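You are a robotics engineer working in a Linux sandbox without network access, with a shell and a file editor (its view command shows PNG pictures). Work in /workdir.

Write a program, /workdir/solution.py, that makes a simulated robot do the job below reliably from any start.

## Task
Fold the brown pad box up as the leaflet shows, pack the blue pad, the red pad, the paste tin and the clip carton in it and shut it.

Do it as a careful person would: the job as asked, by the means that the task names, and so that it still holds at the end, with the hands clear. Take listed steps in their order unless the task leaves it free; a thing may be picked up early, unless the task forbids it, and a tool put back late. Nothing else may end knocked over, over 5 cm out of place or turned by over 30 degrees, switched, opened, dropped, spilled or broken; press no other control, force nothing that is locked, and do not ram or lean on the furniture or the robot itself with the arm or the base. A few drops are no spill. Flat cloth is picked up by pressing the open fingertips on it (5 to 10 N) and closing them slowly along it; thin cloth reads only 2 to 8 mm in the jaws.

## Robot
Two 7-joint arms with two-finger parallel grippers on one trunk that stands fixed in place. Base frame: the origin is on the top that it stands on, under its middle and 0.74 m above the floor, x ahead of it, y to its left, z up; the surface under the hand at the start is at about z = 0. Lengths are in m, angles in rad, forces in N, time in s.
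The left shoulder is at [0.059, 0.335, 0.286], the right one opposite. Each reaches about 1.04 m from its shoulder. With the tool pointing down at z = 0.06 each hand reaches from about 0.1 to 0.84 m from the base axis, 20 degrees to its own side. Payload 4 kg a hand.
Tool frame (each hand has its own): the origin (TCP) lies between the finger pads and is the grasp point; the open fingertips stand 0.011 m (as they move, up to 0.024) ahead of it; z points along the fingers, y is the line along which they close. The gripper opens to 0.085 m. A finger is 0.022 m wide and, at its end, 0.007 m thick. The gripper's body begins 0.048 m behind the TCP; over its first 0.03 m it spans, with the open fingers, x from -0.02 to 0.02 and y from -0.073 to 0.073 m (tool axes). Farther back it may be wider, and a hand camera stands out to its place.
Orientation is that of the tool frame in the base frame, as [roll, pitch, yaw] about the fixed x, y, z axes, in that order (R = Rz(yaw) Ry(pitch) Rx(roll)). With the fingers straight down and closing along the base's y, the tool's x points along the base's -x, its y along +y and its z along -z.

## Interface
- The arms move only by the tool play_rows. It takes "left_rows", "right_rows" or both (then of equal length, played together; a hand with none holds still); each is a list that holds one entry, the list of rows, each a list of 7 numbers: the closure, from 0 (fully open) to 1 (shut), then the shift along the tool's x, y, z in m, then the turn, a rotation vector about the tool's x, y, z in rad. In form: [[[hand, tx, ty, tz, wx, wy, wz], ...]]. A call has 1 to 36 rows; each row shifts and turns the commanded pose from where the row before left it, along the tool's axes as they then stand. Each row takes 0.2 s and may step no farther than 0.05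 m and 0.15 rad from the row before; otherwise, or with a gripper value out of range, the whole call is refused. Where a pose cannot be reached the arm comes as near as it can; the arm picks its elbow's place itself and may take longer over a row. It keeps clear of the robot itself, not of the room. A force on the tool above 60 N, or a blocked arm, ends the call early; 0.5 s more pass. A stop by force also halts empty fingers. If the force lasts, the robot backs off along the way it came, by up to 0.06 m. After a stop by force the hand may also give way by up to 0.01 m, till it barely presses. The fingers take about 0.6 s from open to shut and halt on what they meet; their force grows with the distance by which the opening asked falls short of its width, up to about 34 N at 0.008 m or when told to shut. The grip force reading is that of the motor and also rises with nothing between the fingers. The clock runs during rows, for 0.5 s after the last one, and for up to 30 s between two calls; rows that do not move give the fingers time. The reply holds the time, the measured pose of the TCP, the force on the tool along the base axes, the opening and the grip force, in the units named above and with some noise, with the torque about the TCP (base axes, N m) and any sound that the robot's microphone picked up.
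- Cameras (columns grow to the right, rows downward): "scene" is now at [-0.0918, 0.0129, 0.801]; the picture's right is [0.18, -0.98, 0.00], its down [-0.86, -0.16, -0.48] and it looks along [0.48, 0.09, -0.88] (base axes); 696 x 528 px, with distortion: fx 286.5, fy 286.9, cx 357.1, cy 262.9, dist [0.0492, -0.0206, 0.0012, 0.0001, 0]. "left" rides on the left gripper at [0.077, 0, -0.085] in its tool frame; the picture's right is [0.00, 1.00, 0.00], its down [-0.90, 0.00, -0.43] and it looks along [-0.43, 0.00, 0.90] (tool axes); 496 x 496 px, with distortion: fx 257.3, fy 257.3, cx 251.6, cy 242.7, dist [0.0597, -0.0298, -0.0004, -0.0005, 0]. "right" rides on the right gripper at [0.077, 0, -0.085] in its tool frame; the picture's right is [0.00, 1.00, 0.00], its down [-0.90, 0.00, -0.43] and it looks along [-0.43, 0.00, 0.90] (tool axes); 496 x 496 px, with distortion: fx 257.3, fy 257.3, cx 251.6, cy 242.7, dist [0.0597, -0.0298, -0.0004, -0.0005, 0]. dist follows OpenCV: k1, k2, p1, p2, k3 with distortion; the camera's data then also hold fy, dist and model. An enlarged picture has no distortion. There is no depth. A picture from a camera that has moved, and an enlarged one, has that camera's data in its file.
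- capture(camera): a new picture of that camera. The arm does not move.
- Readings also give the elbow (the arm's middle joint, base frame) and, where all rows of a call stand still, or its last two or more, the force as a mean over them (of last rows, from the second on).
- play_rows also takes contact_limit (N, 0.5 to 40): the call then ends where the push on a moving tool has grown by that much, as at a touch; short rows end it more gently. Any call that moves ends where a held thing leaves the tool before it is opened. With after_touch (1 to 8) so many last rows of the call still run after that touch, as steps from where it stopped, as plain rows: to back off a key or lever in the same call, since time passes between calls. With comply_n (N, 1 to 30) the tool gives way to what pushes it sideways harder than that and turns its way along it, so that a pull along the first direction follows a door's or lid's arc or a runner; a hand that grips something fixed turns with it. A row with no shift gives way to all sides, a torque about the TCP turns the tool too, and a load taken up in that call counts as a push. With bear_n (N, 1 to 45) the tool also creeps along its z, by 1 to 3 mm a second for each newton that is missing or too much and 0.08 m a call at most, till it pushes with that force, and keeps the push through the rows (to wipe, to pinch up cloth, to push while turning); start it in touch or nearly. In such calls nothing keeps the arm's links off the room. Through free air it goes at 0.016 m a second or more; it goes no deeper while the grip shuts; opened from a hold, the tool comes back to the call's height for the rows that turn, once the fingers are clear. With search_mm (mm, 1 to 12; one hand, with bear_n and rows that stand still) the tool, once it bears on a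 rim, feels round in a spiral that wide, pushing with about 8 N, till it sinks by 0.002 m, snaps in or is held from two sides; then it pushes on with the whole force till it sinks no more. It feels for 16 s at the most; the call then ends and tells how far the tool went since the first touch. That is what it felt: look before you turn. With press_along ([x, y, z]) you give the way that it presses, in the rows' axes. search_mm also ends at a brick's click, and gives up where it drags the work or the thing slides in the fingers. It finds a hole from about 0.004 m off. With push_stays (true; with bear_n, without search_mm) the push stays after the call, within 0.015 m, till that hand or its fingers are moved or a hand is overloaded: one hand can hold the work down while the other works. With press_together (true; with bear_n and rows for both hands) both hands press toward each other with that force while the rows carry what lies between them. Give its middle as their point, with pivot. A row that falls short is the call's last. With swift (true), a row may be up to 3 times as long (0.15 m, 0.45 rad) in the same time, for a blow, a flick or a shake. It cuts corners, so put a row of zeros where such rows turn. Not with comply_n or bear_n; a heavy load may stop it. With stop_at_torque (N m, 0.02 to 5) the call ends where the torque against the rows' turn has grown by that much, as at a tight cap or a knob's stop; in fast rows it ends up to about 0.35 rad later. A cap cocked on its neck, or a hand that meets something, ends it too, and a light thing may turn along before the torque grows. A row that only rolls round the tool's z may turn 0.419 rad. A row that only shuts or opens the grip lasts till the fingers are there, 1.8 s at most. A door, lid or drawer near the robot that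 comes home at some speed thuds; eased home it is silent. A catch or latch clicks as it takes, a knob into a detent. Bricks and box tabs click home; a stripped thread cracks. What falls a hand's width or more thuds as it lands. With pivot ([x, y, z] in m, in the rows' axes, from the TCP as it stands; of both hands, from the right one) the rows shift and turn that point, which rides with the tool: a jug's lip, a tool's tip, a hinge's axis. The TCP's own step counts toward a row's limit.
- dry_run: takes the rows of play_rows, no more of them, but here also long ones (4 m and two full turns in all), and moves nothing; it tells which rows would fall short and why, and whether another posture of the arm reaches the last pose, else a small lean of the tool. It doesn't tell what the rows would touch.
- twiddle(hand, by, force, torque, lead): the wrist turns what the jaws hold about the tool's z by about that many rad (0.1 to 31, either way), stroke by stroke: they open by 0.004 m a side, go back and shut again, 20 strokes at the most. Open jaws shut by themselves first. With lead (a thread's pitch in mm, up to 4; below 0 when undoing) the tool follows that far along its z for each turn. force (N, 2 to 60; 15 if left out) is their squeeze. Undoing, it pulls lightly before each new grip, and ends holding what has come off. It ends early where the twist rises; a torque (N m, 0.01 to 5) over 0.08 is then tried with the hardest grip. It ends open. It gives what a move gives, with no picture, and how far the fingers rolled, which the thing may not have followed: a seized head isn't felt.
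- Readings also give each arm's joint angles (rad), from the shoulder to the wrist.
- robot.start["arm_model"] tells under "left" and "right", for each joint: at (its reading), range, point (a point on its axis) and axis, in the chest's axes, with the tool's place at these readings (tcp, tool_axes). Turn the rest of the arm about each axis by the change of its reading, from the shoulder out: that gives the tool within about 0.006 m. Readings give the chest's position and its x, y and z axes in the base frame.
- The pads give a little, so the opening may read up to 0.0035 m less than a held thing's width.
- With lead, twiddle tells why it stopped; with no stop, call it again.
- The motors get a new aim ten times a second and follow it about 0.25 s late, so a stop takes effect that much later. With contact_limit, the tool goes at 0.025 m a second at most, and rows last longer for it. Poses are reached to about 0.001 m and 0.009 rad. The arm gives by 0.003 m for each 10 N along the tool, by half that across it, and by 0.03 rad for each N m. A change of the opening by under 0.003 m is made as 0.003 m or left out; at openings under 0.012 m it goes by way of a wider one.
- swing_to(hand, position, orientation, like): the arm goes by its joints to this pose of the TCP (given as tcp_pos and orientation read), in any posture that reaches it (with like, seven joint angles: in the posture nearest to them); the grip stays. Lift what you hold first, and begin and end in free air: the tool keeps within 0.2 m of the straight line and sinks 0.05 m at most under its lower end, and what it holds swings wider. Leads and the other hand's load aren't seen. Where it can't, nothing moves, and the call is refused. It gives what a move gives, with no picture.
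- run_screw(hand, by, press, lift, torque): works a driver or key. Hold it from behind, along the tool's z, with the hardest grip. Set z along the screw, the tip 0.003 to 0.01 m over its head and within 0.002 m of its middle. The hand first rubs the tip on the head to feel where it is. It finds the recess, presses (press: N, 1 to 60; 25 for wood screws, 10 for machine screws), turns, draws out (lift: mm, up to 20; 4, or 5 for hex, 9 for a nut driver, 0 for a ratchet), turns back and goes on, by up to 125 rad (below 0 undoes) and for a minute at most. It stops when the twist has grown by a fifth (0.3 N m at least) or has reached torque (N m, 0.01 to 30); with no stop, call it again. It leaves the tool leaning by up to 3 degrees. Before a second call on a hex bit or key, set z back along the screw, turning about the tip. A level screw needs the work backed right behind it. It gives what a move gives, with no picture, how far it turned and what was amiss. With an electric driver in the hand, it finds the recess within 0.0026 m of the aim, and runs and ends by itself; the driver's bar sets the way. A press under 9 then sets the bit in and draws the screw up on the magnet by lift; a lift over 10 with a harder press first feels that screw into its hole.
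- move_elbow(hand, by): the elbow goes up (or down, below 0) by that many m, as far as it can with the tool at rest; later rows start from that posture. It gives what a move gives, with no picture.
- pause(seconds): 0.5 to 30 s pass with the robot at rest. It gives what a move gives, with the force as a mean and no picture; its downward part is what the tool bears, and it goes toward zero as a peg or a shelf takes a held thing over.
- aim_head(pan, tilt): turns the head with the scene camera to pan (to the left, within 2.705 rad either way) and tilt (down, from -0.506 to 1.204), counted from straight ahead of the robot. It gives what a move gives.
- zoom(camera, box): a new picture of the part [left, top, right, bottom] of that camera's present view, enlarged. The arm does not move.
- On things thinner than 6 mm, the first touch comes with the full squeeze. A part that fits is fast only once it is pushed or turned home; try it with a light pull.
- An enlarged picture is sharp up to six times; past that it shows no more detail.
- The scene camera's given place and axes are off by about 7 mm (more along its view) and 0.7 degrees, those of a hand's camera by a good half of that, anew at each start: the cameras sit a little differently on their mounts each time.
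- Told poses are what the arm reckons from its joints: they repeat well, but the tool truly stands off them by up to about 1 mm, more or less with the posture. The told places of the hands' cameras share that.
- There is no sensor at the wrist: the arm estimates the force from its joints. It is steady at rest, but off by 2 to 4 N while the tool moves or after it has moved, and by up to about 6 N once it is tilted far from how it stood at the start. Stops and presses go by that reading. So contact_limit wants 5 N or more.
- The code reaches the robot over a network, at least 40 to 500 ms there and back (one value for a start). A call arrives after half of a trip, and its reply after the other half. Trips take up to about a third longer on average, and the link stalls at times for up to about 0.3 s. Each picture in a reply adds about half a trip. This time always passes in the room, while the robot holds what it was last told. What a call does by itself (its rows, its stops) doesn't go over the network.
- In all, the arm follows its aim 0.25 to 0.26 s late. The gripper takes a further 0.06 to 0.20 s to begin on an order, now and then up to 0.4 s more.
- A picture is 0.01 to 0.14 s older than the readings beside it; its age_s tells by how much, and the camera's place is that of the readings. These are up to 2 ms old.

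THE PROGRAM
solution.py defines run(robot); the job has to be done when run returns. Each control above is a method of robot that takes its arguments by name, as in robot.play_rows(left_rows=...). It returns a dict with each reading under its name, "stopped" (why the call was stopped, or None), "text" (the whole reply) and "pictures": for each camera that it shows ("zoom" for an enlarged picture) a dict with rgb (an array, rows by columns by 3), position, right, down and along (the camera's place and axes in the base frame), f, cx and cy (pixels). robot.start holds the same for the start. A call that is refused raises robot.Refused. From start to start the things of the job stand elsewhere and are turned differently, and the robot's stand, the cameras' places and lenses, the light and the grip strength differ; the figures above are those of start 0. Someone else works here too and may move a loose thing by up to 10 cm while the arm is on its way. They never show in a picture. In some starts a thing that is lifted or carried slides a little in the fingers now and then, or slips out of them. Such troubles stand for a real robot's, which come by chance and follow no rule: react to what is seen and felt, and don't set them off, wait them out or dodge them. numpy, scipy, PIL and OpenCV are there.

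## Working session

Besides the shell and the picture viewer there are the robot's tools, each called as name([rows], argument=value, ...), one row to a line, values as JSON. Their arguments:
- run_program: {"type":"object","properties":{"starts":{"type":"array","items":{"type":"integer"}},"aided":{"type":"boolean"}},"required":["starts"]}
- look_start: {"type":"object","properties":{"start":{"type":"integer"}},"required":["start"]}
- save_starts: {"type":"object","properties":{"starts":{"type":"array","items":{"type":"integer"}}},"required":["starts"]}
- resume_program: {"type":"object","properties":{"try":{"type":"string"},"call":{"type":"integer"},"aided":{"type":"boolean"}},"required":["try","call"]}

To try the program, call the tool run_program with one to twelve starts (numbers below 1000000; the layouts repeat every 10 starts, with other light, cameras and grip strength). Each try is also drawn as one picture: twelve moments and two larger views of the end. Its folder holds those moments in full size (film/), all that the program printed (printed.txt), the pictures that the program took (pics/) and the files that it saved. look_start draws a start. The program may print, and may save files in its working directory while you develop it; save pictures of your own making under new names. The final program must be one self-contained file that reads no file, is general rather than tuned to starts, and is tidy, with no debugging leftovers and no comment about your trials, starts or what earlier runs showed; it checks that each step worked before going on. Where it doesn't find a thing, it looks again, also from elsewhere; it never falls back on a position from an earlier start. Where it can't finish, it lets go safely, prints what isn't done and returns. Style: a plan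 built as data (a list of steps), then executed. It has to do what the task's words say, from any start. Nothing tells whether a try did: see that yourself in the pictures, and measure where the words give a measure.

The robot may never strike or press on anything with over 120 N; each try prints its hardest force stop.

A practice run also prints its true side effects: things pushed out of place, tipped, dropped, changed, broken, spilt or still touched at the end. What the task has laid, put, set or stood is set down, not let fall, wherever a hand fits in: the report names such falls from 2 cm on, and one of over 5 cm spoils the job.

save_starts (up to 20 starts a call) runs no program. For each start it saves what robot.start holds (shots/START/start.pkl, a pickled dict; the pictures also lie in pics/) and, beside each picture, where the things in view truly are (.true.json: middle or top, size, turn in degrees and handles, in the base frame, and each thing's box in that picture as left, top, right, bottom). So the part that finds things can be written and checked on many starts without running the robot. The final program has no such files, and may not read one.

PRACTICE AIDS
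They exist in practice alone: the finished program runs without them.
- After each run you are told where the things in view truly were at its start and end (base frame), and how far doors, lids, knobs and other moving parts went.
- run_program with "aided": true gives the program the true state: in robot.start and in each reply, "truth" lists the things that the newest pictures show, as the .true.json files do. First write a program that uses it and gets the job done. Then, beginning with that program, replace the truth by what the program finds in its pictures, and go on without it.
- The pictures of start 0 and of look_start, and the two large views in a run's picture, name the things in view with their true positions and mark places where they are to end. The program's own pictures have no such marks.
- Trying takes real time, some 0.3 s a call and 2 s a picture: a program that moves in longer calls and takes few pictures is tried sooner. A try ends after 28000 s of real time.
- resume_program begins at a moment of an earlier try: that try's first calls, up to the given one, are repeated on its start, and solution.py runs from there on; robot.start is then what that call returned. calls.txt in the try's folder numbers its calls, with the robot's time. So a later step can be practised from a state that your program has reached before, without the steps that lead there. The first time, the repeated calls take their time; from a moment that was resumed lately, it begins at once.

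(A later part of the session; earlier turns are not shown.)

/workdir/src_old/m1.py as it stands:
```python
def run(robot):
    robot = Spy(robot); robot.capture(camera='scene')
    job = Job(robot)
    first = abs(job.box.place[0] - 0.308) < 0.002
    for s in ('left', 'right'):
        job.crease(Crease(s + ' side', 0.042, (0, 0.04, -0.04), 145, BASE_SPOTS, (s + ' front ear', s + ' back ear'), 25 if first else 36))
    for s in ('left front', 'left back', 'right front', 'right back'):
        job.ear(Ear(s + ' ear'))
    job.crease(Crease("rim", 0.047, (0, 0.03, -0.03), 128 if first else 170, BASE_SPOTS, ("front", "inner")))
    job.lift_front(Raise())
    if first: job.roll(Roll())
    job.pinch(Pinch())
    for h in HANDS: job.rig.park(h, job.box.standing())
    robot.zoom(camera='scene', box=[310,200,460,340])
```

```bash
cd /workdir; cat src/e_job.py; cat src/x_dev.py; cat src/m1.py
```

```text
# ---------------------------------------------------------------- the job

def side(name):
    return Crease(name + " side", (0, 0.04, -0.04), 145, 88, carried=(name + " front ear", name + " back ear"), press=25)


def wing(name):
    return Crease(name + " wing", (0, 0.012, -0.012), 160, 97, LID_SPOTS, press=10)


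PLAN = [
    ("fold the left side up", side("left")),
    ("fold the right side up", side("right")),
    ("turn the left front ear in", Ear("left front ear", 150)),
    ("turn the right front ear in", Ear("right front ear", 150)),
    ("turn the left back ear in", Ear("left back ear", 165)),
    ("turn the right back ear in", Ear("right back ear", 165)),
    ("crease the top of the front wall", Crease("rim", (0, 0.03, -0.03), 140, 64, carried=("inner", "front"), edge=20)),
    ("raise the front wall", RaiseFront()),
    ("roll the front wall over the ears", Roll()),
    ("press its tabs into the slots", Pinch()),
    ("fold the left wing of the lid up", wing("left")),
    ("fold the right wing of the lid up", wing("right")),
    ("fold the tuck of the lid up", Crease("tuck", (0, 0.04, -0.04, 0.075, -0.075), 105, 41, TUCK_SPOTS, edge=21)),
    ("raise the back wall", RaiseBack()),
    ("pack the blue pad", Pack("blue pad", 0.045, False, (-0.027, -0.053))),
    ("pack the red pad", Pack("red pad", 0.045, False, (-0.027, 0.053))),
    ("pack the paste tin", Pack("paste tin", 0.044, True, (0.022, 0.055))),
    ("pack the clip carton", Pack("clip carton", 0.07, True, (0.022, -0.035))),
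    ("shut the lid", Close()),
]


def apart(a, b):
    """How far two places of the box differ, as the way that its corners would have to go."""
    return norm(a[..., :2] - b[..., :2], axis=-1) + 0.2 * np.abs(wrap(a[..., 2] - b[..., 2]))


class Job:
    def __init__(self, robot):
        self.rig = Rig(robot)
        self.eyes = Eyes(self.rig)
        self.box, self.things, self.place = None, {}, None

    # ------------------------------------------------------------ looking

    def look(self, folds=None, judged=(), cameras=("scene", *HANDS)):
        self.box = self.box.folded(folds or {})
        pics = self.eyes.look(self.box.points(), cameras)
        note(self, pics, 'look', judged)
        KNOWN.update(self.box.folds)
        self.box = true_box()

    def look_round(self):
        views = self.eyes.panorama()
        self.box = true_box()
        self.things = true_things()
        note(self, views, 'round', ())
        self.rig.bench = survey(views, self.rig.shape(), true_board())

    def calibrate(self, hands):
        """Look at the flat blank from two opposite sides, which shows how the cameras sit on their mounts."""
        rig, views = self.rig, []
        options = [Option(6 * norm(np.add(spot, (0.03, 0))), [Pose(np.array([*spot, 0.2]) + 0.03 * level(a), tool_axes(-UP, level(a)), 0.0)], None, a)
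                   for spot in grid((-0.1, -0.03, 0.04, 0.1), (-0.07, 0, 0.07)) for a in np.arange(12) * np.pi / 6]
        for hand in hands:
            found = ways(rig.arms, hand, placed(make_menu(options), self.box), rig.bench, rig.joints(hand))
            couples = sorted(itertools.combinations(found[:150], 2), key=lambda two: sum(way.cost for way in two)
                             + 2 * np.cos(two[0].option.place - two[1].option.place) + 0.1 * np.abs(two[0].joints - two[1].joints).max())
            for way in couples[0] if couples else ():
                if rig.take_places([way], self.obstacles()):
                    rig.grip(hand, 0)
                    views.append(self.eyes.view(hand))
            rig.park(hand, self.obstacles())
        views += self.eyes.look(self.box.points(), ("scene",))
        note(self, views, 'calib', ())

    def obstacles(self):
        return self.box.standing()

    # ------------------------------------------------------------ choosing

    def teams(self, stroke, menus, box, count=1, now=False):
        """The cheapest ways to do a stroke, as (cost, worker, helper); now counts in the travel from the present postures."""
        rig, found = self.rig, []

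        def ways_of(hand, menu, most):
            return ways(rig.arms, hand, placed(menu, box), rig.bench, rig.joints(hand) if now else None, most)

        for hand, other in OTHER.items():
            workers = ways_of(hand, menus[0], 80 if now else 30)
            if len(menus) == 1:
                found += [(way.cost, way) for way in workers]
            elif workers:
                found += pairs(workers, ways_of(other, menus[1], 300), stroke, count)
        return sorted(found, key=lambda team: team[0])[:count]

    def carries(self, pack, box):
        rig, thing = self.rig, self.things[pack.name]
        return sorted((way for hand in HANDS for way in ways(
            rig.arms, hand, pack.menu(rig.arms, hand, rig.bench, thing, box), rig.bench, rig.joints(hand))), key=lambda way: way.cost)

    def choose_place(self):
        """The place for the blank at which every step has room, searched best first with the hardest steps first."""
        bench, box, tests, swept = self.rig.bench, ORIGIN, [], []
        for _, step in PLAN:
            if isinstance(step, Stroke):
                tests.append((step, step.menus(box)))
                swept.append(step.swept(box))
                box = box.folded(step.result)
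            else:
                tests.append((step, box))
        places = np.array(list(itertools.product(CELLS[24:-24:2], CELLS[16:-16:2], rad(np.arange(-180, 180, 15)))))
        body, flat = (np.vstack([ORIGIN.spread(name, PANELS[name].outline) for name in names]) for names in (("base", "lid"), PANELS))
        places = places[bench.support(scattered(body, places)).min(1) > 0.01]
        margin = bench.margin(scattered(flat, places)).min(1)
        places, margin = places[margin > 0.012], margin[margin > 0.012]
        swept = np.unique(np.round(np.vstack(swept) / 0.03), axis=0) * 0.03
        room = to_capsules(scattered(swept, places), 0, MAST + [arm.column for arm in self.rig.arms.values()])
        far = np.max([norm(places[:, :2] - arm.shoulder[:2], axis=1) for arm in self.rig.arms.values()], 0)
        guess = (2 * apart(places, self.box.place) + 6 * np.maximum(1 - room / 0.14, 0) ** 2
                 + 3 * np.maximum(1 - margin / 0.06, 0) ** 2 + 10 * np.maximum(far - 0.65, 0))
        queue = [(guess[n], len(tests), n, ()) for n in np.flatnonzero(room > 0.04)]
        heapq.heapify(queue)
        trouble = np.array([isinstance(step, (RaiseBack, Close)) + isinstance(step, Stroke) for step, _ in tests], float)
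        count = 0; t0 = time.time(); log = {}  #D
        while queue:
            cost, left, n, passed = heapq.heappop(queue)
            if not left:
                print('place', places[n] * [1, 1, 57.3], 'cost %.1f guess %.1f' % (cost, guess[n]), np.round([log[n, k] for k in range(len(tests))], 1), count, len(places), '%.0fs' % (time.time() - t0))  #D
                return places[n]
            k = max(set(range(len(tests))) - set(passed), key=trouble.__getitem__)
            step, data = tests[k]
            if isinstance(step, Stroke):
                extra = min([team[0] for team in self.teams(step, data, Box(places[n]))], default=np.inf)
            else:
                extra = min([way.cost for way in self.carries(step, data.moved(places[n]))], default=np.inf)
            count += 1; log[n, k] = extra  #D
            extra = max(extra - step.fair, 0)
            trouble[k] += 0.2 * (min(extra, 8) - trouble[k])
            if np.isfinite(extra):
                heapq.heappush(queue, (cost + extra, left - 1, n, (*passed, k)))
        raise Failed("there is no room to work on the box")

    # ------------------------------------------------------------ doing

    def course(self):
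        """Places that lead the box from where it is to the place chosen for the work."""
        rig, here, shape = self.rig, self.box.place, self.box.moved(ORIGIN.place)
        rim = np.vstack([shape.spread(name, panel.outline) for name, panel in PANELS.items()])
        middles = np.array([[0.0, 0, 0], [-0.12, 0, 0]])
        posts = MAST + [arm.column for arm in rig.arms.values()]

        def room(places):
            corners = scattered(rim, places)
            free = to_capsules(corners, np.where(rim[:, 2] > 0.008, 0.02, -1), posts) if len(shape.standing()) else 1
            return np.minimum(np.minimum(rig.bench.margin(corners).min(-1) - 0.02, free),
                              rig.bench.support(scattered(middles, places)).min(-1) - 0.07)

        spin = wrap(self.place[2] - here[2])
        goals = [np.append(self.place[:2], here[2] + a) for a in (spin, spin - 2 * np.pi * np.sign(spin))[:1 + (abs(spin) > 2)]]
        if apart(here, self.place) < 0.06:
            return np.linspace(here, goals[0], 25)
        return min((detour(here, (here + goal) / 2, goal, room, np.array([1, 1, 0.2]), 24) for goal in goals),
                   key=lambda found: found[1])[0]

    def slide(self):
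        """Bring the box to the place chosen for the work, in as few legs as the arms' reach allows."""
        kind = Tow if len(self.box.standing()) else Slide
        for _ in range(8):
            if apart(self.box.place, self.place) < kind.tolerance:
                return
            course, found = self.course(), []
            for share in (24, 18, 12, 6):
                stroke = kind(self.box, course[:share + 1:3])
                found += [(cost + (24 - share) / 3, course[share], stroke, team)
                          for cost, *team in self.teams(stroke, stroke.menus(self.box), self.box, 2, True)]
                if any(entry[0] < (30 - share) / 3 for entry in found):
                    break
            for c_, goal, stroke, team in sorted(found, key=lambda entry: entry[0])[:5]:
                print('slide', self.box.place, '->', goal, [(w.hand, w.option.place) for w in team], '%.1f' % c_)  #D
                hands = self.take_up(team)
                if hands:
                    if apart(self.box.place, course[0]) < 0.012:
                        stroke.perform(*hands)
                        self.rise()
                        self.box = self.box.moved(goal)
                        self.look()
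                    break
            else:
                return

    def rise(self):
        for hand in HANDS:
            self.rig.rise(hand)

    def take_places(self, team):
        rig = self.rig
        self.rise()
        if len(team) == 1:
            rig.park(OTHER[team[0].hand], self.obstacles())
        return rig.take_places(team[::-1], self.obstacles()) and rig.play({way.hand: [way.start] for way in team})

    def take_up(self, team):
        """Bring the hands over the box and look at it from there; gives the hands, if the arms can go on."""
        hands = [Hand(self, way) for way in team]
        if self.take_places(team) and all(self.rig.reaches(hand.name, hand.world(hand.keys[1:])) for hand in hands):
            self.look()
            return hands
        return None

    def approach(self, stroke):
        """Bring both hands over the box for a stroke, and let one take hold."""
        for attempt in range(4):
            if apart(self.box.place, self.place) > (0.02 if attempt else 0.03):
                self.slide()
            planned = self.box.place
            found = self.teams(stroke, stroke.menus(self.box), self.box, 5, True)
            print('  costs', ['%.1f' % f[0] for f in found])  #D
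            if not found or found[0][0] > stroke.fair + 2.5 and not attempt:
                self.slide()
                continue
            for _, *team in found:
                print('  ', *['%s z%s x%s %s c%.1f' % (w.hand, w.option.axes[:, 2].round(2), w.option.axes[:, 0].round(1), w.option.place, w.cost) for w in team])  #D
                hands = self.take_up(team)
                if hands and apart(self.box.place, planned) > 0.015:
                    break
                if hands:
                    stroke.settle(hands[1])
                    self.look(cameras=("scene", hands[0].name))
                    return hands
        raise Failed("the arms find no way to the box")

    def fold(self, stroke):
        hand, helper = self.approach(stroke)
        stroke.perform(hand, helper)
        for one in (hand, helper):
            self.rig.rise(one.name)
        self.look(stroke.result, stroke.moving)
        show(self.rig, hand.name, 'REST')  #D

    def pack(self, pack):
        rig = self.rig
        self.things = true_things()
        for way in self.carries(pack, self.box)[:6]:
            print('  ', way.hand, '%.1f' % way.cost)  #D
            hand, keys = way.hand, way.option.keys
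            if self.take_places([way]) and rig.reaches(hand, keys[1:]):
                break
        else:
            raise Failed("no arm can carry it")
        note(self, [self.eyes.view(hand)], 'thing', ())
        self.things = true_things()
        thing = self.things[pack.name]
        take = pack.taking(rig.arms[hand], thing, way.option.place + thing.heading if not pack.round else np.arctan2(*keys[1].axes[1::-1, 0]))
        rig.move(hand, hovering(take, 0.05), take, step=0.02)
        rig.grip(hand, 0); show(rig, hand, 'grip')
        rig.move(hand, *[key._replace(opening=0) for key in keys[2:-1]], step=0.02); show(rig, hand, 'over')
        self.look()
        rig.move(hand, keys[-1]._replace(opening=0), step=0.01); show(rig, hand, 'down')
        rig.grip(hand, pack.width + 0.008)
        rig.rise(hand)
        self.look()
        t = TRUTH[pack.name]; print(pack.name, self.box.local(np.array(t['centre'])), t['yaw'], t['tilt'])  #D

    def prepare(self):
        self.look_round()
        self.calibrate(("left",))
        self.place = self.choose_place()
        self.eyes.face(Box(self.place).at(-0.05, 0))
        self.slide()
        self.calibrate(HANDS)

    def do(self, step):
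        (self.fold if isinstance(step, Stroke) else self.pack)(step)

np.set_printoptions(precision=3, suppress=True, linewidth=170)
import time, sys
NAMES = {'front': 'front wall', 'rim': 'wall top', 'inner': 'inner wall', 'back': 'back wall', 'lid': 'lid', 'tuck': 'lid flap'}
for a_, b_ in (('left', 'right'), ('right', 'left')):
    NAMES.update({a_ + ' side': b_ + ' side', a_ + ' front ear': b_ + ' front ear', a_ + ' back ear': b_ + ' back ear', a_ + ' wing': b_ + ' lid wing'})
TRUTH = {}
KNOWN = {}
MUTE = set()
TRAY = {'front': 89, 'rim': 82, 'inner': 97, 'left side': 90, 'right side': 90, 'left front ear': 90, 'right front ear': 90, 'left back ear': 77, 'right back ear': 77}
class Spy:
    def __init__(s, robot):
        s._r = robot; s.Refused = robot.Refused; s.start = dict(robot.start); s.calls = 0; s.t = robot.start['t']
        if 'arm_model' not in s.start: s.start['arm_model'] = MODEL; s.start['chest position'] = [0, 0, 0.2858]
        s.note(s.start)
    def note(s, r):
        for t in r.get('truth', []) or []: TRUTH[t['name'].replace('brown pad box ', '')] = t
        if r.get('stopped'): print('   STOP', r['stopped'])
        if 't' in r: s.t = r['t']
        for l in r.get('text', '').split('\n'):
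            if l and not l.startswith(('t:', 'left_', 'right_', 'chest', 'head', 'every row', 'stopped in', 'stops so far')) and 'fall short' not in l and 'joints allow' not in l and l != 'taken' and 'of its own' not in l: print('    >>', l[:150])
        return r
    def __getattr__(s, k):
        f = getattr(s._r, k)
        def g(**kw):
            s.calls += 1
            try: r = s.note(f(**kw))
            except s.Refused as e: print('   refused', k, e); raise
            if k == 'swing_to':
                d = np.abs(np.array(r[kw['hand'] + '_joint angles']) - kw['like']).max()
                if d > 0.15: print('   swing off like by %.2f' % d, np.array(r[kw['hand'] + '_joint angles']), np.array(kw['like']))
            if k == 'dry_run' and 'fall short' in r['text']: print('   dry', r['text'][:260])
            return r
        return g
def true_box():
    t = TRUTH['brown pad box']; a = rad(t['yaw'] - 90)
    if 'left side' in TRUTH and 'right side' in TRUTH:
        l, r = np.array(TRUTH['right side']['pivot']), np.array(TRUTH['left side']['pivot'])
        b = np.arctan2(l[1] - r[1], l[0] - r[0]) - np.pi / 2
        if abs(wrap(2 * (b - a))) < rad(3): a = b
    return Box([*t['centre'][:2], a], dict(KNOWN, **{k: TRUTH[n]['now'] for k, n in NAMES.items() if n in TRUTH}))
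def true_things():
    return {k: Thing(np.array([*TRUTH[k]['centre'][:2], TRUTH[k]['foot_top_z'][0]]), rad(TRUTH[k]['yaw'])) for k in ('blue pad', 'red pad', 'paste tin', 'clip carton') if k in TRUTH}
SHORT = {'front': 'F', 'rim': 'R', 'inner': 'I', 'back': 'B', 'lid': 'L', 'tuck': 'T', 'left side': 'lS', 'right side': 'rS', 'left front ear': 'lfe', 'right front ear': 'rfe', 'left back ear': 'lbe', 'right back ear': 'rbe', 'left wing': 'lW', 'right wing': 'rW'}
def show(rig, hand, what):
    b = true_box(); R = b.frame()[0]
    print('  %-7s' % what, ' '.join('%s%.0f' % (s, b.folds[k]) for k, s in SHORT.items() if abs(b.folds[k]) > 1 and k not in MUTE), '| lag', np.round(rig.lag(hand) @ R * 1e3).astype(int), 'F', np.round(rig.force(hand) @ R).astype(int),
          'w%.0f' % (rig.measured(hand).opening * 1e3), '| %.3f %.3f %.0f t%s' % (*b.place[:2], np.rad2deg(b.place[2]), TRUTH['brown pad box']['tilt']), '#%d %.0fs' % (rig.robot.calls, rig.robot.t))

def true_board():
    c = np.array([TRUTH[k]['centre'] for k in ('blue pad', 'red pad', 'paste tin', 'clip carton')]); d = c[0] - c[-1]
    l = np.abs((GROUND - c.mean(0)) @ turn(UP, np.arctan2(d[1], d[0])))
    return (l[..., 1] < 0.075) & (l[..., 0] < 0.17)
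import pickle
def keep(name, obj):
    pickle.dump(obj, open(name + '.pkl', 'wb'))
def snap(rig, tag, box=None, cams=('scene', 'left', 'right')):
    pics = {}
    for c in cams:
        if c == 'scene' and box is not None: r = rig.call('zoom', camera=c, box=box); pics[c] = r['pictures']['zoom']
        else: r = rig.call('capture', camera=c); pics[c] = r['pictures'][c]
    keep('snap_%03d_%s' % (rig.robot.calls, tag), dict(pics=pics, truth=dict(TRUTH), reading={k: v for k, v in rig.reading.items() if k not in ('pictures', 'truth', 'text')}, model=rig.robot.start['arm_model']))
    return pics
def proj(pic, P):
    P = np.asarray(P, float) - pic['position']; z = P @ pic['along']
    return np.stack([pic['f'] * (P @ pic['right']) / z + pic['cx'], pic['f'] * (P @ pic['down']) / z + pic['cy']], -1)

def note(job, views, tag, judged):
    import copy
    rig = job.rig
    pics = [(v.camera, dict(v.picture, rgb=cv2.imencode('.png', v.picture['rgb'])[1])) for v in views]
    keep('snap_%04d_%s' % (rig.robot.calls, tag), dict(pics=pics, truth=copy.deepcopy(TRUTH), judged=judged, place=job.box.place, folds=job.box.folds, body=rig.shape(), step=getattr(job, 'doing', None),
         mounts=copy.deepcopy(job.eyes.mounts), reading={k: v for k, v in rig.reading.items() if k not in ('pictures', 'truth', 'text')}))
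def run(robot):
    try: run_(robot)
    except Exception as e:
        import traceback; traceback.print_exc(limit=-2, file=sys.stdout)
    print('-' * 2400)
def run_(robot):
    robot = Spy(robot)
    job = Job(robot)
    job.prepare()
    for k, (name, step) in enumerate(PLAN):
        print('==', k, name, '#%d' % robot.calls); job.doing = k
        job.do(step)
        for _ in range(2):
            if isinstance(step, Stroke) and any(abs(job.box.folds[p] - a) > 25 for p, a in step.result.items()): print('   BAD', {p: job.box.folds[p] for p in step.result})
            break
        MUTE.update(p for p in getattr(step, 'result', ()) if 'side' in p or 'ear' in p or 'wing' in p)
    for h in HANDS: job.rig.park(h, job.obstacles())
    job.look(); MUTE.clear(); show(job.rig, 'left', 'END')
```

```bash
cd /workdir; cat src/c_sight.py; cat dev/env.py; cat dev/fake.py; cat dev/pano3.py; cat dev/vis.py
```

```text
# ---------------------------------------------------------------- pictures

def sample(image, uv):
    """The image's values at many points; zero outside it."""
    uv = np.asarray(uv, np.float32)
    rows = uv.reshape(-1, uv.shape[-2], 2)
    return cv2.remap(image, rows, None, cv2.INTER_LINEAR).reshape(uv.shape[:-1] + image.shape[2:])


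def blur(image, sigma):
    return cv2.GaussianBlur(image.astype(np.float32), (0, 0), sigma)


class View:
    """One picture with its camera. The mount is the camera's error, as a turn and a shift in its own axes."""

    def __init__(self, picture, camera, mount):
        self.camera, self.mount = camera, mount
        self.picture = picture  #D
        self.told_axes = Rotation.from_matrix(np.column_stack([picture[k] for k in ("right", "down", "along")])).as_matrix()
        self.told_at = np.array(picture["position"], float)
        self.focal = np.array([picture["f"], picture.get("fy", picture["f"])])
        self.centre = np.array([picture["cx"], picture["cy"]])
        self.lens = picture["dist"] if picture.get("dist") is not None else np.zeros(5)
        self.light = np.log(blur(picture["rgb"], 0.9) + 6)
        soft = np.log(blur(picture["rgb"], 1.3) + 6)
        self.tint = soft[..., :2] - soft[..., 1:]  # red over green, green over blue
        red, yellow = self.tint[..., 0], self.tint[..., 1]
        self.brown = (red + yellow > 0.2) & (red > 0.04) & (red < 0.45) & (yellow > 0.08)
        grey = self.light.mean(-1)
        slope = np.dstack([cv2.Sobel(grey, cv2.CV_32F, *d, scale=0.125) for d in ((1, 0), (0, 1))])
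        usable = cv2.erode(self.brown.astype(np.uint8), np.ones((5, 5), np.uint8), borderValue=0)
        self.slope = np.dstack([slope, usable.astype(np.float32)])

    def pose(self, mount=None):
        mount = self.mount if mount is None else mount
        return self.told_at + self.told_axes @ mount[3:], self.told_axes @ Rotation.from_rotvec(mount[:3]).as_matrix()

    def project(self, points, mount=None):
        at, axes = self.pose(mount)
        local = (points - at) @ axes
        x, y = np.moveaxis(local[..., :2] / np.maximum(local[..., 2:], 1e-3), -1, 0)
        k1, k2, p1, p2, k3 = self.lens
        r = np.minimum(x * x + y * y, 2.6)
        swell = 1 + r * (k1 + r * (k2 + r * k3))
        bent = [x * swell + 2 * p1 * x * y + p2 * (r + 2 * x * x), y * swell + p1 * (r + 2 * y * y) + 2 * p2 * x * y]
        return np.clip(np.stack(bent, -1) * self.focal + self.centre, -5000, 5000)

    def shows(self, points):
        uv = self.project(points)
        return ((uv > 1) & (uv < np.array(self.light.shape[1::-1]) - 2)).all(-1)

    def behind(self, points, centres, radii):
        """Which points these spheres hide."""
        eye = self.pose()[0]
        away = norm(centres - eye, axis=1)
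        return (unit(points - eye) @ unit(centres - eye).T > np.sqrt(np.maximum(1 - (radii / away) ** 2, 0))).any(-1)

    def edge(self, uv, normals):
        """How clearly an edge runs square to each normal, from 0 to 1, and whether the spot can be judged."""
        found = sample(self.slope, uv)
        across = (found[..., :2] * normals).sum(-1) ** 2
        power = np.maximum(across - 3 * ((found[..., :2] ** 2).sum(-1) - across), 0)
        usable = found[..., 2] > 0.99
        return usable * power / (power + 0.02 ** 2), usable


# ---------------------------------------------------------------- finding the box by its edges

def panel_edges(name):
    """Points along a panel's rim, on both faces: (point, direction, outward normal, the fold that must show it)."""
    panel = PANELS[name]
    corners = np.array(panel.outline, float)
    lines = [(a, b, corners.mean(0)) for a, b in zip(corners, np.roll(corners, -1, 0))]
    if name == "base":
        lines += [(np.array([v, s * 0.048]), np.array([v, s * 0.083]), np.array([2 * v - 0.058, s * 0.065]))
                  for v in (0.0555, 0.06) for s in (1, -1)]
    rows = []
    for a, b, inside in lines:
        along = unit(b - a)
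        out = np.array([along[1], -along[0]])
        out *= np.sign((a - inside) @ out)
        creases = [other for other, p in PANELS.items() if name in (other, p.parent) and p.parent
                   and abs(along @ p.out) < 0.01 and abs((a - p.hinge) @ p.out) < 0.001]
        count = max(1, int(norm(b - a) / 0.009))
        for f, z in itertools.product((np.arange(count) + 0.5) / count, (0, CARD)):
            point = a + (b - a) * f
            if name == "inner" and point[0] > 0.154 and 0.047 < abs(point[1]) < 0.0835:
                point = point + [0.003, 0]
            rows.append((*point, z, *along, 0, *out, 0, list(PANELS).index(creases[0]) if creases else -1))
    return np.array(rows)


EDGES = {name: panel_edges(name) for name in PANELS}


def visible_edges(box, eye, names=PANELS):
    """Points on the edges of these panels that the box does not hide from the eye, and their directions."""
    frames = {name: box.frame(name) for name in PANELS}
    shown = np.array([abs(box.folds[name]) > 20 for name in PANELS] + [True])
    points, directions = [], []
    for name in names:
        rows, (rotation, shift) = EDGES[name], frames[name]
        sight = (eye - shift) @ rotation - rows[:, :3]
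        facing = (sight[:, 2] * (rows[:, 2] - CARD / 2) > 0) | ((sight * rows[:, 6:9]).sum(1) > 0)
        rows = rows[facing & shown[rows[:, 9].astype(int)]]
        points.append(rows[:, :3] @ rotation.T + shift)
        directions.append(rows[:, 3:6] @ rotation.T)
    points, directions = np.vstack(points), np.vstack(directions)
    seen = np.ones(len(points), bool)
    for name, (rotation, shift) in frames.items():
        local, far = (points - shift) @ rotation, (eye - shift) @ rotation
        height, top = local[:, 2] - CARD / 2, far[2] - CARD / 2
        crossing = local[:, :2] + (far[:2] - local[:, :2]) * (height / (height - top))[:, None]
        sides = ConvexHull(PANELS[name].outline).equations if name not in SIDES else SIDES[name]
        seen &= ~((height * np.sign(top) < -0.0021) & ((crossing @ sides[:, :2].T + sides[:, 2]).max(1) < 0))
    return points[seen], directions[seen]


SIDES = {name: ConvexHull(panel.outline).equations for name, panel in PANELS.items()}


def traced(view, points, directions):
    """Pixels of edge points and the normals there."""
    uv = view.project(points)
    along = unit(view.project(points + 0.001 * directions) - uv)
    return uv, along[:, ::-1] * [1, -1]


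def agreement(box, views, names=PANELS):
    """How much of these panels' edges the pictures show: the sum of their clarity, and how many were judged."""
    total = np.zeros(2)
    for view in views:
        points, directions = visible_edges(box, view.pose()[0], names)
        if len(points):
            uv, normals = traced(view, points, directions)
            scale = view.focal[0] / norm(points - view.pose()[0], axis=1)
            clarity, usable = view.edge(uv[:, None] + (normals * scale[:, None])[:, None] * [[-0.0007], [0], [0.0007]], normals[:, None])
            total += clarity.max(1).sum(), usable[:, 1].sum()
    return total


OFFSETS = np.arange(-28, 29) * 0.0005


def align(box, views, names=PANELS, spreads=(0.004, 0.002, 0.001), cameras=()):
    """The box moved till the edges of these panels lie on those in the pictures; the cameras' mounts may be fitted too."""
    slack = np.array([0.02, 0.02, 0.1] + ([0.01] * 3 + [0.005] * 3) * len(cameras))
    mounts = {view.camera: view.mount for view in views}
    for spread in spreads:
        profiles, slopes = [], []
        for view in views:
            points, directions = visible_edges(box, view.pose()[0], names)
            uv, normals = traced(view, points, directions)
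            scale = view.focal[0] / norm(points - view.pose()[0], axis=1)
            clarity, usable = view.edge(uv[:, None] + (normals * scale[:, None])[:, None] * OFFSETS[:, None], normals[:, None])
            moves = [AHEAD, LEFT, np.cross(UP, points - box.at(0, 0))]
            moved = [view.project(points + 1e-4 * move) for move in moves]
            moved += [view.project(points, view.mount + 1e-4 * step) if camera == view.camera else uv
                      for camera in cameras for step in np.eye(6)]
            kept = usable[:, np.abs(OFFSETS) <= 2 * spread].all(1)
            profiles.append(clarity[kept])
            slopes.append((((np.array(moved) - uv) * normals).sum(-1) / scale / 1e-4).T[kept])
        profiles, slopes = np.vstack(profiles), np.vstack(slopes)
        before = np.concatenate([np.zeros(3)] + [mounts[camera] for camera in cameras])
        change = np.zeros(len(slack))
        for _ in range(25):
            weights = profiles * np.exp(-0.5 * ((OFFSETS - (slopes @ change)[:, None]) / spread) ** 2) * 0.0002 / spread ** 3
            change = np.linalg.solve(slopes.T @ (slopes * weights.sum(1)[:, None]) + np.diag(slack ** -2.0),
                                     slopes.T @ (weights @ OFFSETS) - before / slack ** 2)
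        box = box.moved(box.place + change[:3])
        for camera, step in zip(cameras, change[3:].reshape(-1, 6)):
            mounts[camera] += step
    return box


def search(box, views, middle, radius, headings):
    """The box at the likeliest places within a radius of the middle, the best first."""
    step, half = 0.004, 70
    count = int(radius / step) + half
    ticks = np.arange(-count, count + 1) * step
    ground = np.stack(np.meshgrid(middle[0] + ticks, middle[1] + ticks, [CARD], indexing="ij"), -1)[:, :, 0]
    field, cover = 0, 0
    for view in views:
        uv = view.project(ground)
        fine = view.focal[0] * step / view.pose()[0][2]
        grey = sample(blur(view.light.mean(-1), 0.4 * fine), uv)
        usable = cv2.erode(np.uint8(sample(view.slope[..., 2].copy(), uv) > 0.99), np.ones((3, 3), np.uint8))
        slope = cv2.Sobel(grey, cv2.CV_32F, 0, 1, scale=0.125) + 1j * cv2.Sobel(grey, cv2.CV_32F, 1, 0, scale=0.125)
        field, cover = field + usable * slope ** 2 / (np.abs(slope) ** 2 + 0.025 ** 2), cover + usable
    field = field / np.maximum(cover, 1)
    spectrum = fft.fft2(ndimage.gaussian_filter(field, 0.7), [fft.next_fast_len(len(ticks))] * 2)
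    eye, found = views[0].pose()[0], []
    for heading in headings:
        trial = box.moved([*middle[:2], heading])
        points, directions = visible_edges(trial, eye)
        ends = [(eye + (p - eye) * ((eye[2] - CARD) / (eye[2] - p[:, 2]))[:, None])[:, :2] for p in (points, points + 0.001 * directions)]
        along = unit(ends[1] - ends[0]) @ [1, 1j]
        pattern = np.zeros(spectrum.shape, complex)
        np.add.at(pattern, tuple(np.rint((ends[0] - middle[:2]) / step).astype(int).T), -along ** 2)
        scores = fft.ifft2(spectrum * fft.fft2(pattern).conj()).real[half:len(ticks) - half, half:len(ticks) - half]
        i, j = np.unravel_index(scores.argmax(), scores.shape)
        found.append((scores[i, j], trial.moved([*ground[i + half, j + half, :2], heading])))
    return [trial for _, trial in sorted(found, key=lambda pair: -pair[0])]



# ---------------------------------------------------------------- finding the bench

def opened(mask, cells):
    return cv2.morphologyEx(np.uint8(mask), cv2.MORPH_OPEN, cv2.getStructuringElement(cv2.MORPH_ELLIPSE, (cells, cells))) > 0


def survey(views, body, board):
    """The bench from pictures all round: its wood, and what stands on it. The robot's body is a set of spheres."""
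    votes, count = np.zeros(GROUND.shape[:2] + (2,)), np.zeros(GROUND.shape[:2])
    for view in views:
        uv = view.project(GROUND)
        seen = view.shows(GROUND) & ~view.behind(GROUND, *body)
        tint, light = sample(blur(view.tint, 1.5), uv), sample(view.light, uv).mean(-1)
        near = seen & (sample(np.uint8(view.brown), uv) > 0) & (norm(GROUND, axis=-1) < 0.45)
        red, yellow = np.moveaxis(tint - np.median(tint[near], 0), -1, 0)
        coloured = red + yellow > -0.16
        wood = coloured & (np.abs(red - 0.7 * yellow) < 0.06)
        floor = ~coloured & (light < np.median(light[near]) - 0.45)
        votes[seen] += np.dstack([wood, floor])[seen]
        count += seen
    nearest = tuple(ndimage.distance_transform_edt(count == 0, return_distances=False, return_indices=True))
    wood, floor = np.moveaxis(votes[nearest] > 0.5 * count[nearest][..., None], -1, 0)
    labels, _ = ndimage.label(opened(wood | board, 5))
    wood = labels == np.bincount(labels[labels > 0]).argmax()
    wood = ~opened(~wood, 4)
    sides = ConvexHull(GROUND[wood][:, :2]).equations
    within = (GROUND[..., :2] @ sides[:, :2].T + sides[:, 2]).max(-1) < 0
    things = opened(within & ~wood & ~opened(floor, 5), 5)
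    return Bench(wood, ndimage.binary_dilation(things, iterations=2, mask=~wood), board)


class Eyes:
    """The three cameras."""

    def __init__(self, rig):
        self.rig, self.scene = rig, None
        self.mounts = {camera: np.zeros(6) for camera in ("scene", *HANDS)}

    def view(self, camera):
        return View(self.rig.call("capture", camera=camera)["pictures"][camera], camera, self.mounts[camera])

    def aim(self, pan, tilt):
        self.rig.call("aim_head", pan=float(np.clip(pan, -2.7, 2.7)), tilt=float(min(tilt, 1.2)))
        self.scene = self.view("scene")
        return self.scene

    def face(self, point):
        away = point - MAST[-1][0]
        return self.aim(np.arctan2(away[1], away[0]), np.arctan2(-away[2], norm(away[:2])))

    def panorama(self):
        return [self.aim(pan, 1.2) for pan in (2.2, 1.2, -2.4, -1.6, -0.8, 0.2)]

    def closeup(self, points):
        """An enlarged picture of the part of the scene that holds these points."""
        uv = self.scene.project(points)
        middle, half = (uv.min(0) + uv.max(0)) / 2, np.ptp(uv, axis=0).max() / 2 + 16
        size = np.array(self.scene.light.shape[1::-1])
        box = np.clip([middle - half, middle + half], 0, size).astype(int)
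        return View(self.rig.call("zoom", camera="scene", box=box.ravel().tolist())["pictures"]["zoom"], "scene", self.mounts["scene"])

    def look(self, points, cameras):
        return [self.closeup(points) if camera == "scene" else self.view(camera) for camera in cameras]

import sys,time,pickle,glob,json; sys.path.insert(0,'/workdir/dev')
import fake, vis, numpy as np
exec(''.join(open('/workdir/src/'+f).read() for f in ('a_geom.py','b_arm.py','c_rig.py','c_sight.py','d_strokes.py','../dev/model.py','x_dev.py','e_job.py')))
def settruth(T):
    TRUTH.clear()
    for t in (T.values() if isinstance(T,dict) else T): TRUTH[t['name'].replace('brown pad box ','')]=t
def err(b,t): d=t.local(b.at(0,0)); return np.array([d[0]*1e3,d[1]*1e3,np.rad2deg(wrap(b.place[2]-t.place[2]))]).round(1)
def overlay(view,rgb,box,k=2,names=PANELS):
    im=cv2.resize(np.clip((rgb/255.)**0.8*255,0,255).astype(np.uint8)[:,:,::-1],None,fx=k,fy=k,interpolation=cv2.INTER_CUBIC)
    P,D=visible_edges(box,view.pose()[0],names); uv,n=traced(view,P,D); c,u=view.edge(uv[:,None],n[:,None])
    for q,cc,uu in zip(uv,c[:,0],u[:,0]):
        x,y=np.rint((q+0.5)*k-0.5).astype(int)
        if 0<=x<im.shape[1]-1 and 0<=y<im.shape[0]-1: im[y:y+2,x:x+2]=(255,0,0) if not uu else (0,255,0) if cc>0.4 else (0,0,255)
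    return im
"""kinematic stand-in for offline checks"""
import pickle, json, sys, importlib.util, numpy as np
from scipy.spatial.transform import Rotation
def load():
    spec=importlib.util.spec_from_file_location('sol','/workdir/solution.py'); m=importlib.util.module_from_spec(spec); spec.loader.exec_module(m); return m
def start(n):
    s=pickle.load(open(f'/workdir/shots/{n}/start.pkl','rb')); T={}
    for c in ('left','right','scene'):
        for t in json.load(open(f'/workdir/shots/{n}/pics/000_{c}.true.json'))['things']: T[t['name']]=t
    s['truth']=list(T.values()); return s
class Fake:
    class Refused(Exception): pass
    def __init__(s,n): s.start=start(n)
import sys; sys.path.insert(0,'/workdir/dev')
from env import *
def bench_of(n):
    st=fake.start(n); settruth(st['truth']); r=fake.Fake(n); rig=Rig(r)
    fs=sorted(glob.glob(f'/workdir/runs/042_start{n}/pics/*_scene.png'))
    views=[View(vis.load(f),'scene',np.zeros(6)) for f in fs]
    rig.bench=survey(views,rig.shape(),true_board()); return rig
def draw(b):
    im=np.zeros(b.wood.shape+(3,),np.uint8); im[b.wood]=(60,110,150); im[b.things]=(0,0,255); im[b.board]=(0,255,255); im[b.field[...,-1]<0]//=2; im[b.field[...,-1]<0]+=np.uint8([90,0,0])
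    return cv2.resize(im[::-1,::-1],None,fx=5,fy=5,interpolation=cv2.INTER_NEAREST)
if __name__=='__main__':
    cv2.imwrite('/tmp/p.png',np.hstack([draw(bench_of(n).bench) for n in (13,14,17)]))
import json, cv2, numpy as np
def load(path):
    d=json.load(open(path.replace('.png','.json'))); d={k:(np.array(v) if isinstance(v,list) else v) for k,v in d.items()}
    d['rgb']=cv2.imread(path)[:,:,::-1].copy(); return d
def project(pic,P):
    P=np.asarray(P,float)-pic['position']; z=P@pic['along']; x=(P@pic['right'])/z; y=(P@pic['down'])/z
    if pic.get('dist') is not None:
        k1,k2,p1,p2,k3=pic['dist']; r=x*x+y*y; s=1+k1*r+k2*r*r+k3*r**3
        x,y=x*s+2*p1*x*y+p2*(r+2*x*x), y*s+p1*(r+2*y*y)+2*p2*x*y
    return np.stack([pic['f']*x+pic['cx'],pic.get('fy',pic['f'])*y+pic['cy']],-1)
def ray(pic,uv):
    K=np.array([[pic['f'],0,pic['cx']],[0,pic.get('fy',pic['f']),pic['cy']],[0,0,1]])
    n=cv2.undistortPoints(np.array(uv,float).reshape(-1,1,2),K,pic.get('dist')).reshape(-1,2)
    d=n[:,:1]*pic['right']+n[:,1:]*pic['down']+pic['along']; return d/np.linalg.norm(d,axis=1,keepdims=True)
def ortho(pic,o,ex,ey,xr,yr,res):
    xs=np.arange(xr[0],xr[1],res); ys=np.arange(yr[0],yr[1],res); X,Y=np.meshgrid(xs,ys)
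    P=np.asarray(o)+X[...,None]*ex+Y[...,None]*ey; uv=project(pic,P).astype(np.float32)
    return cv2.remap(pic['rgb'],uv[...,0],uv[...,1],cv2.INTER_CUBIC)
```

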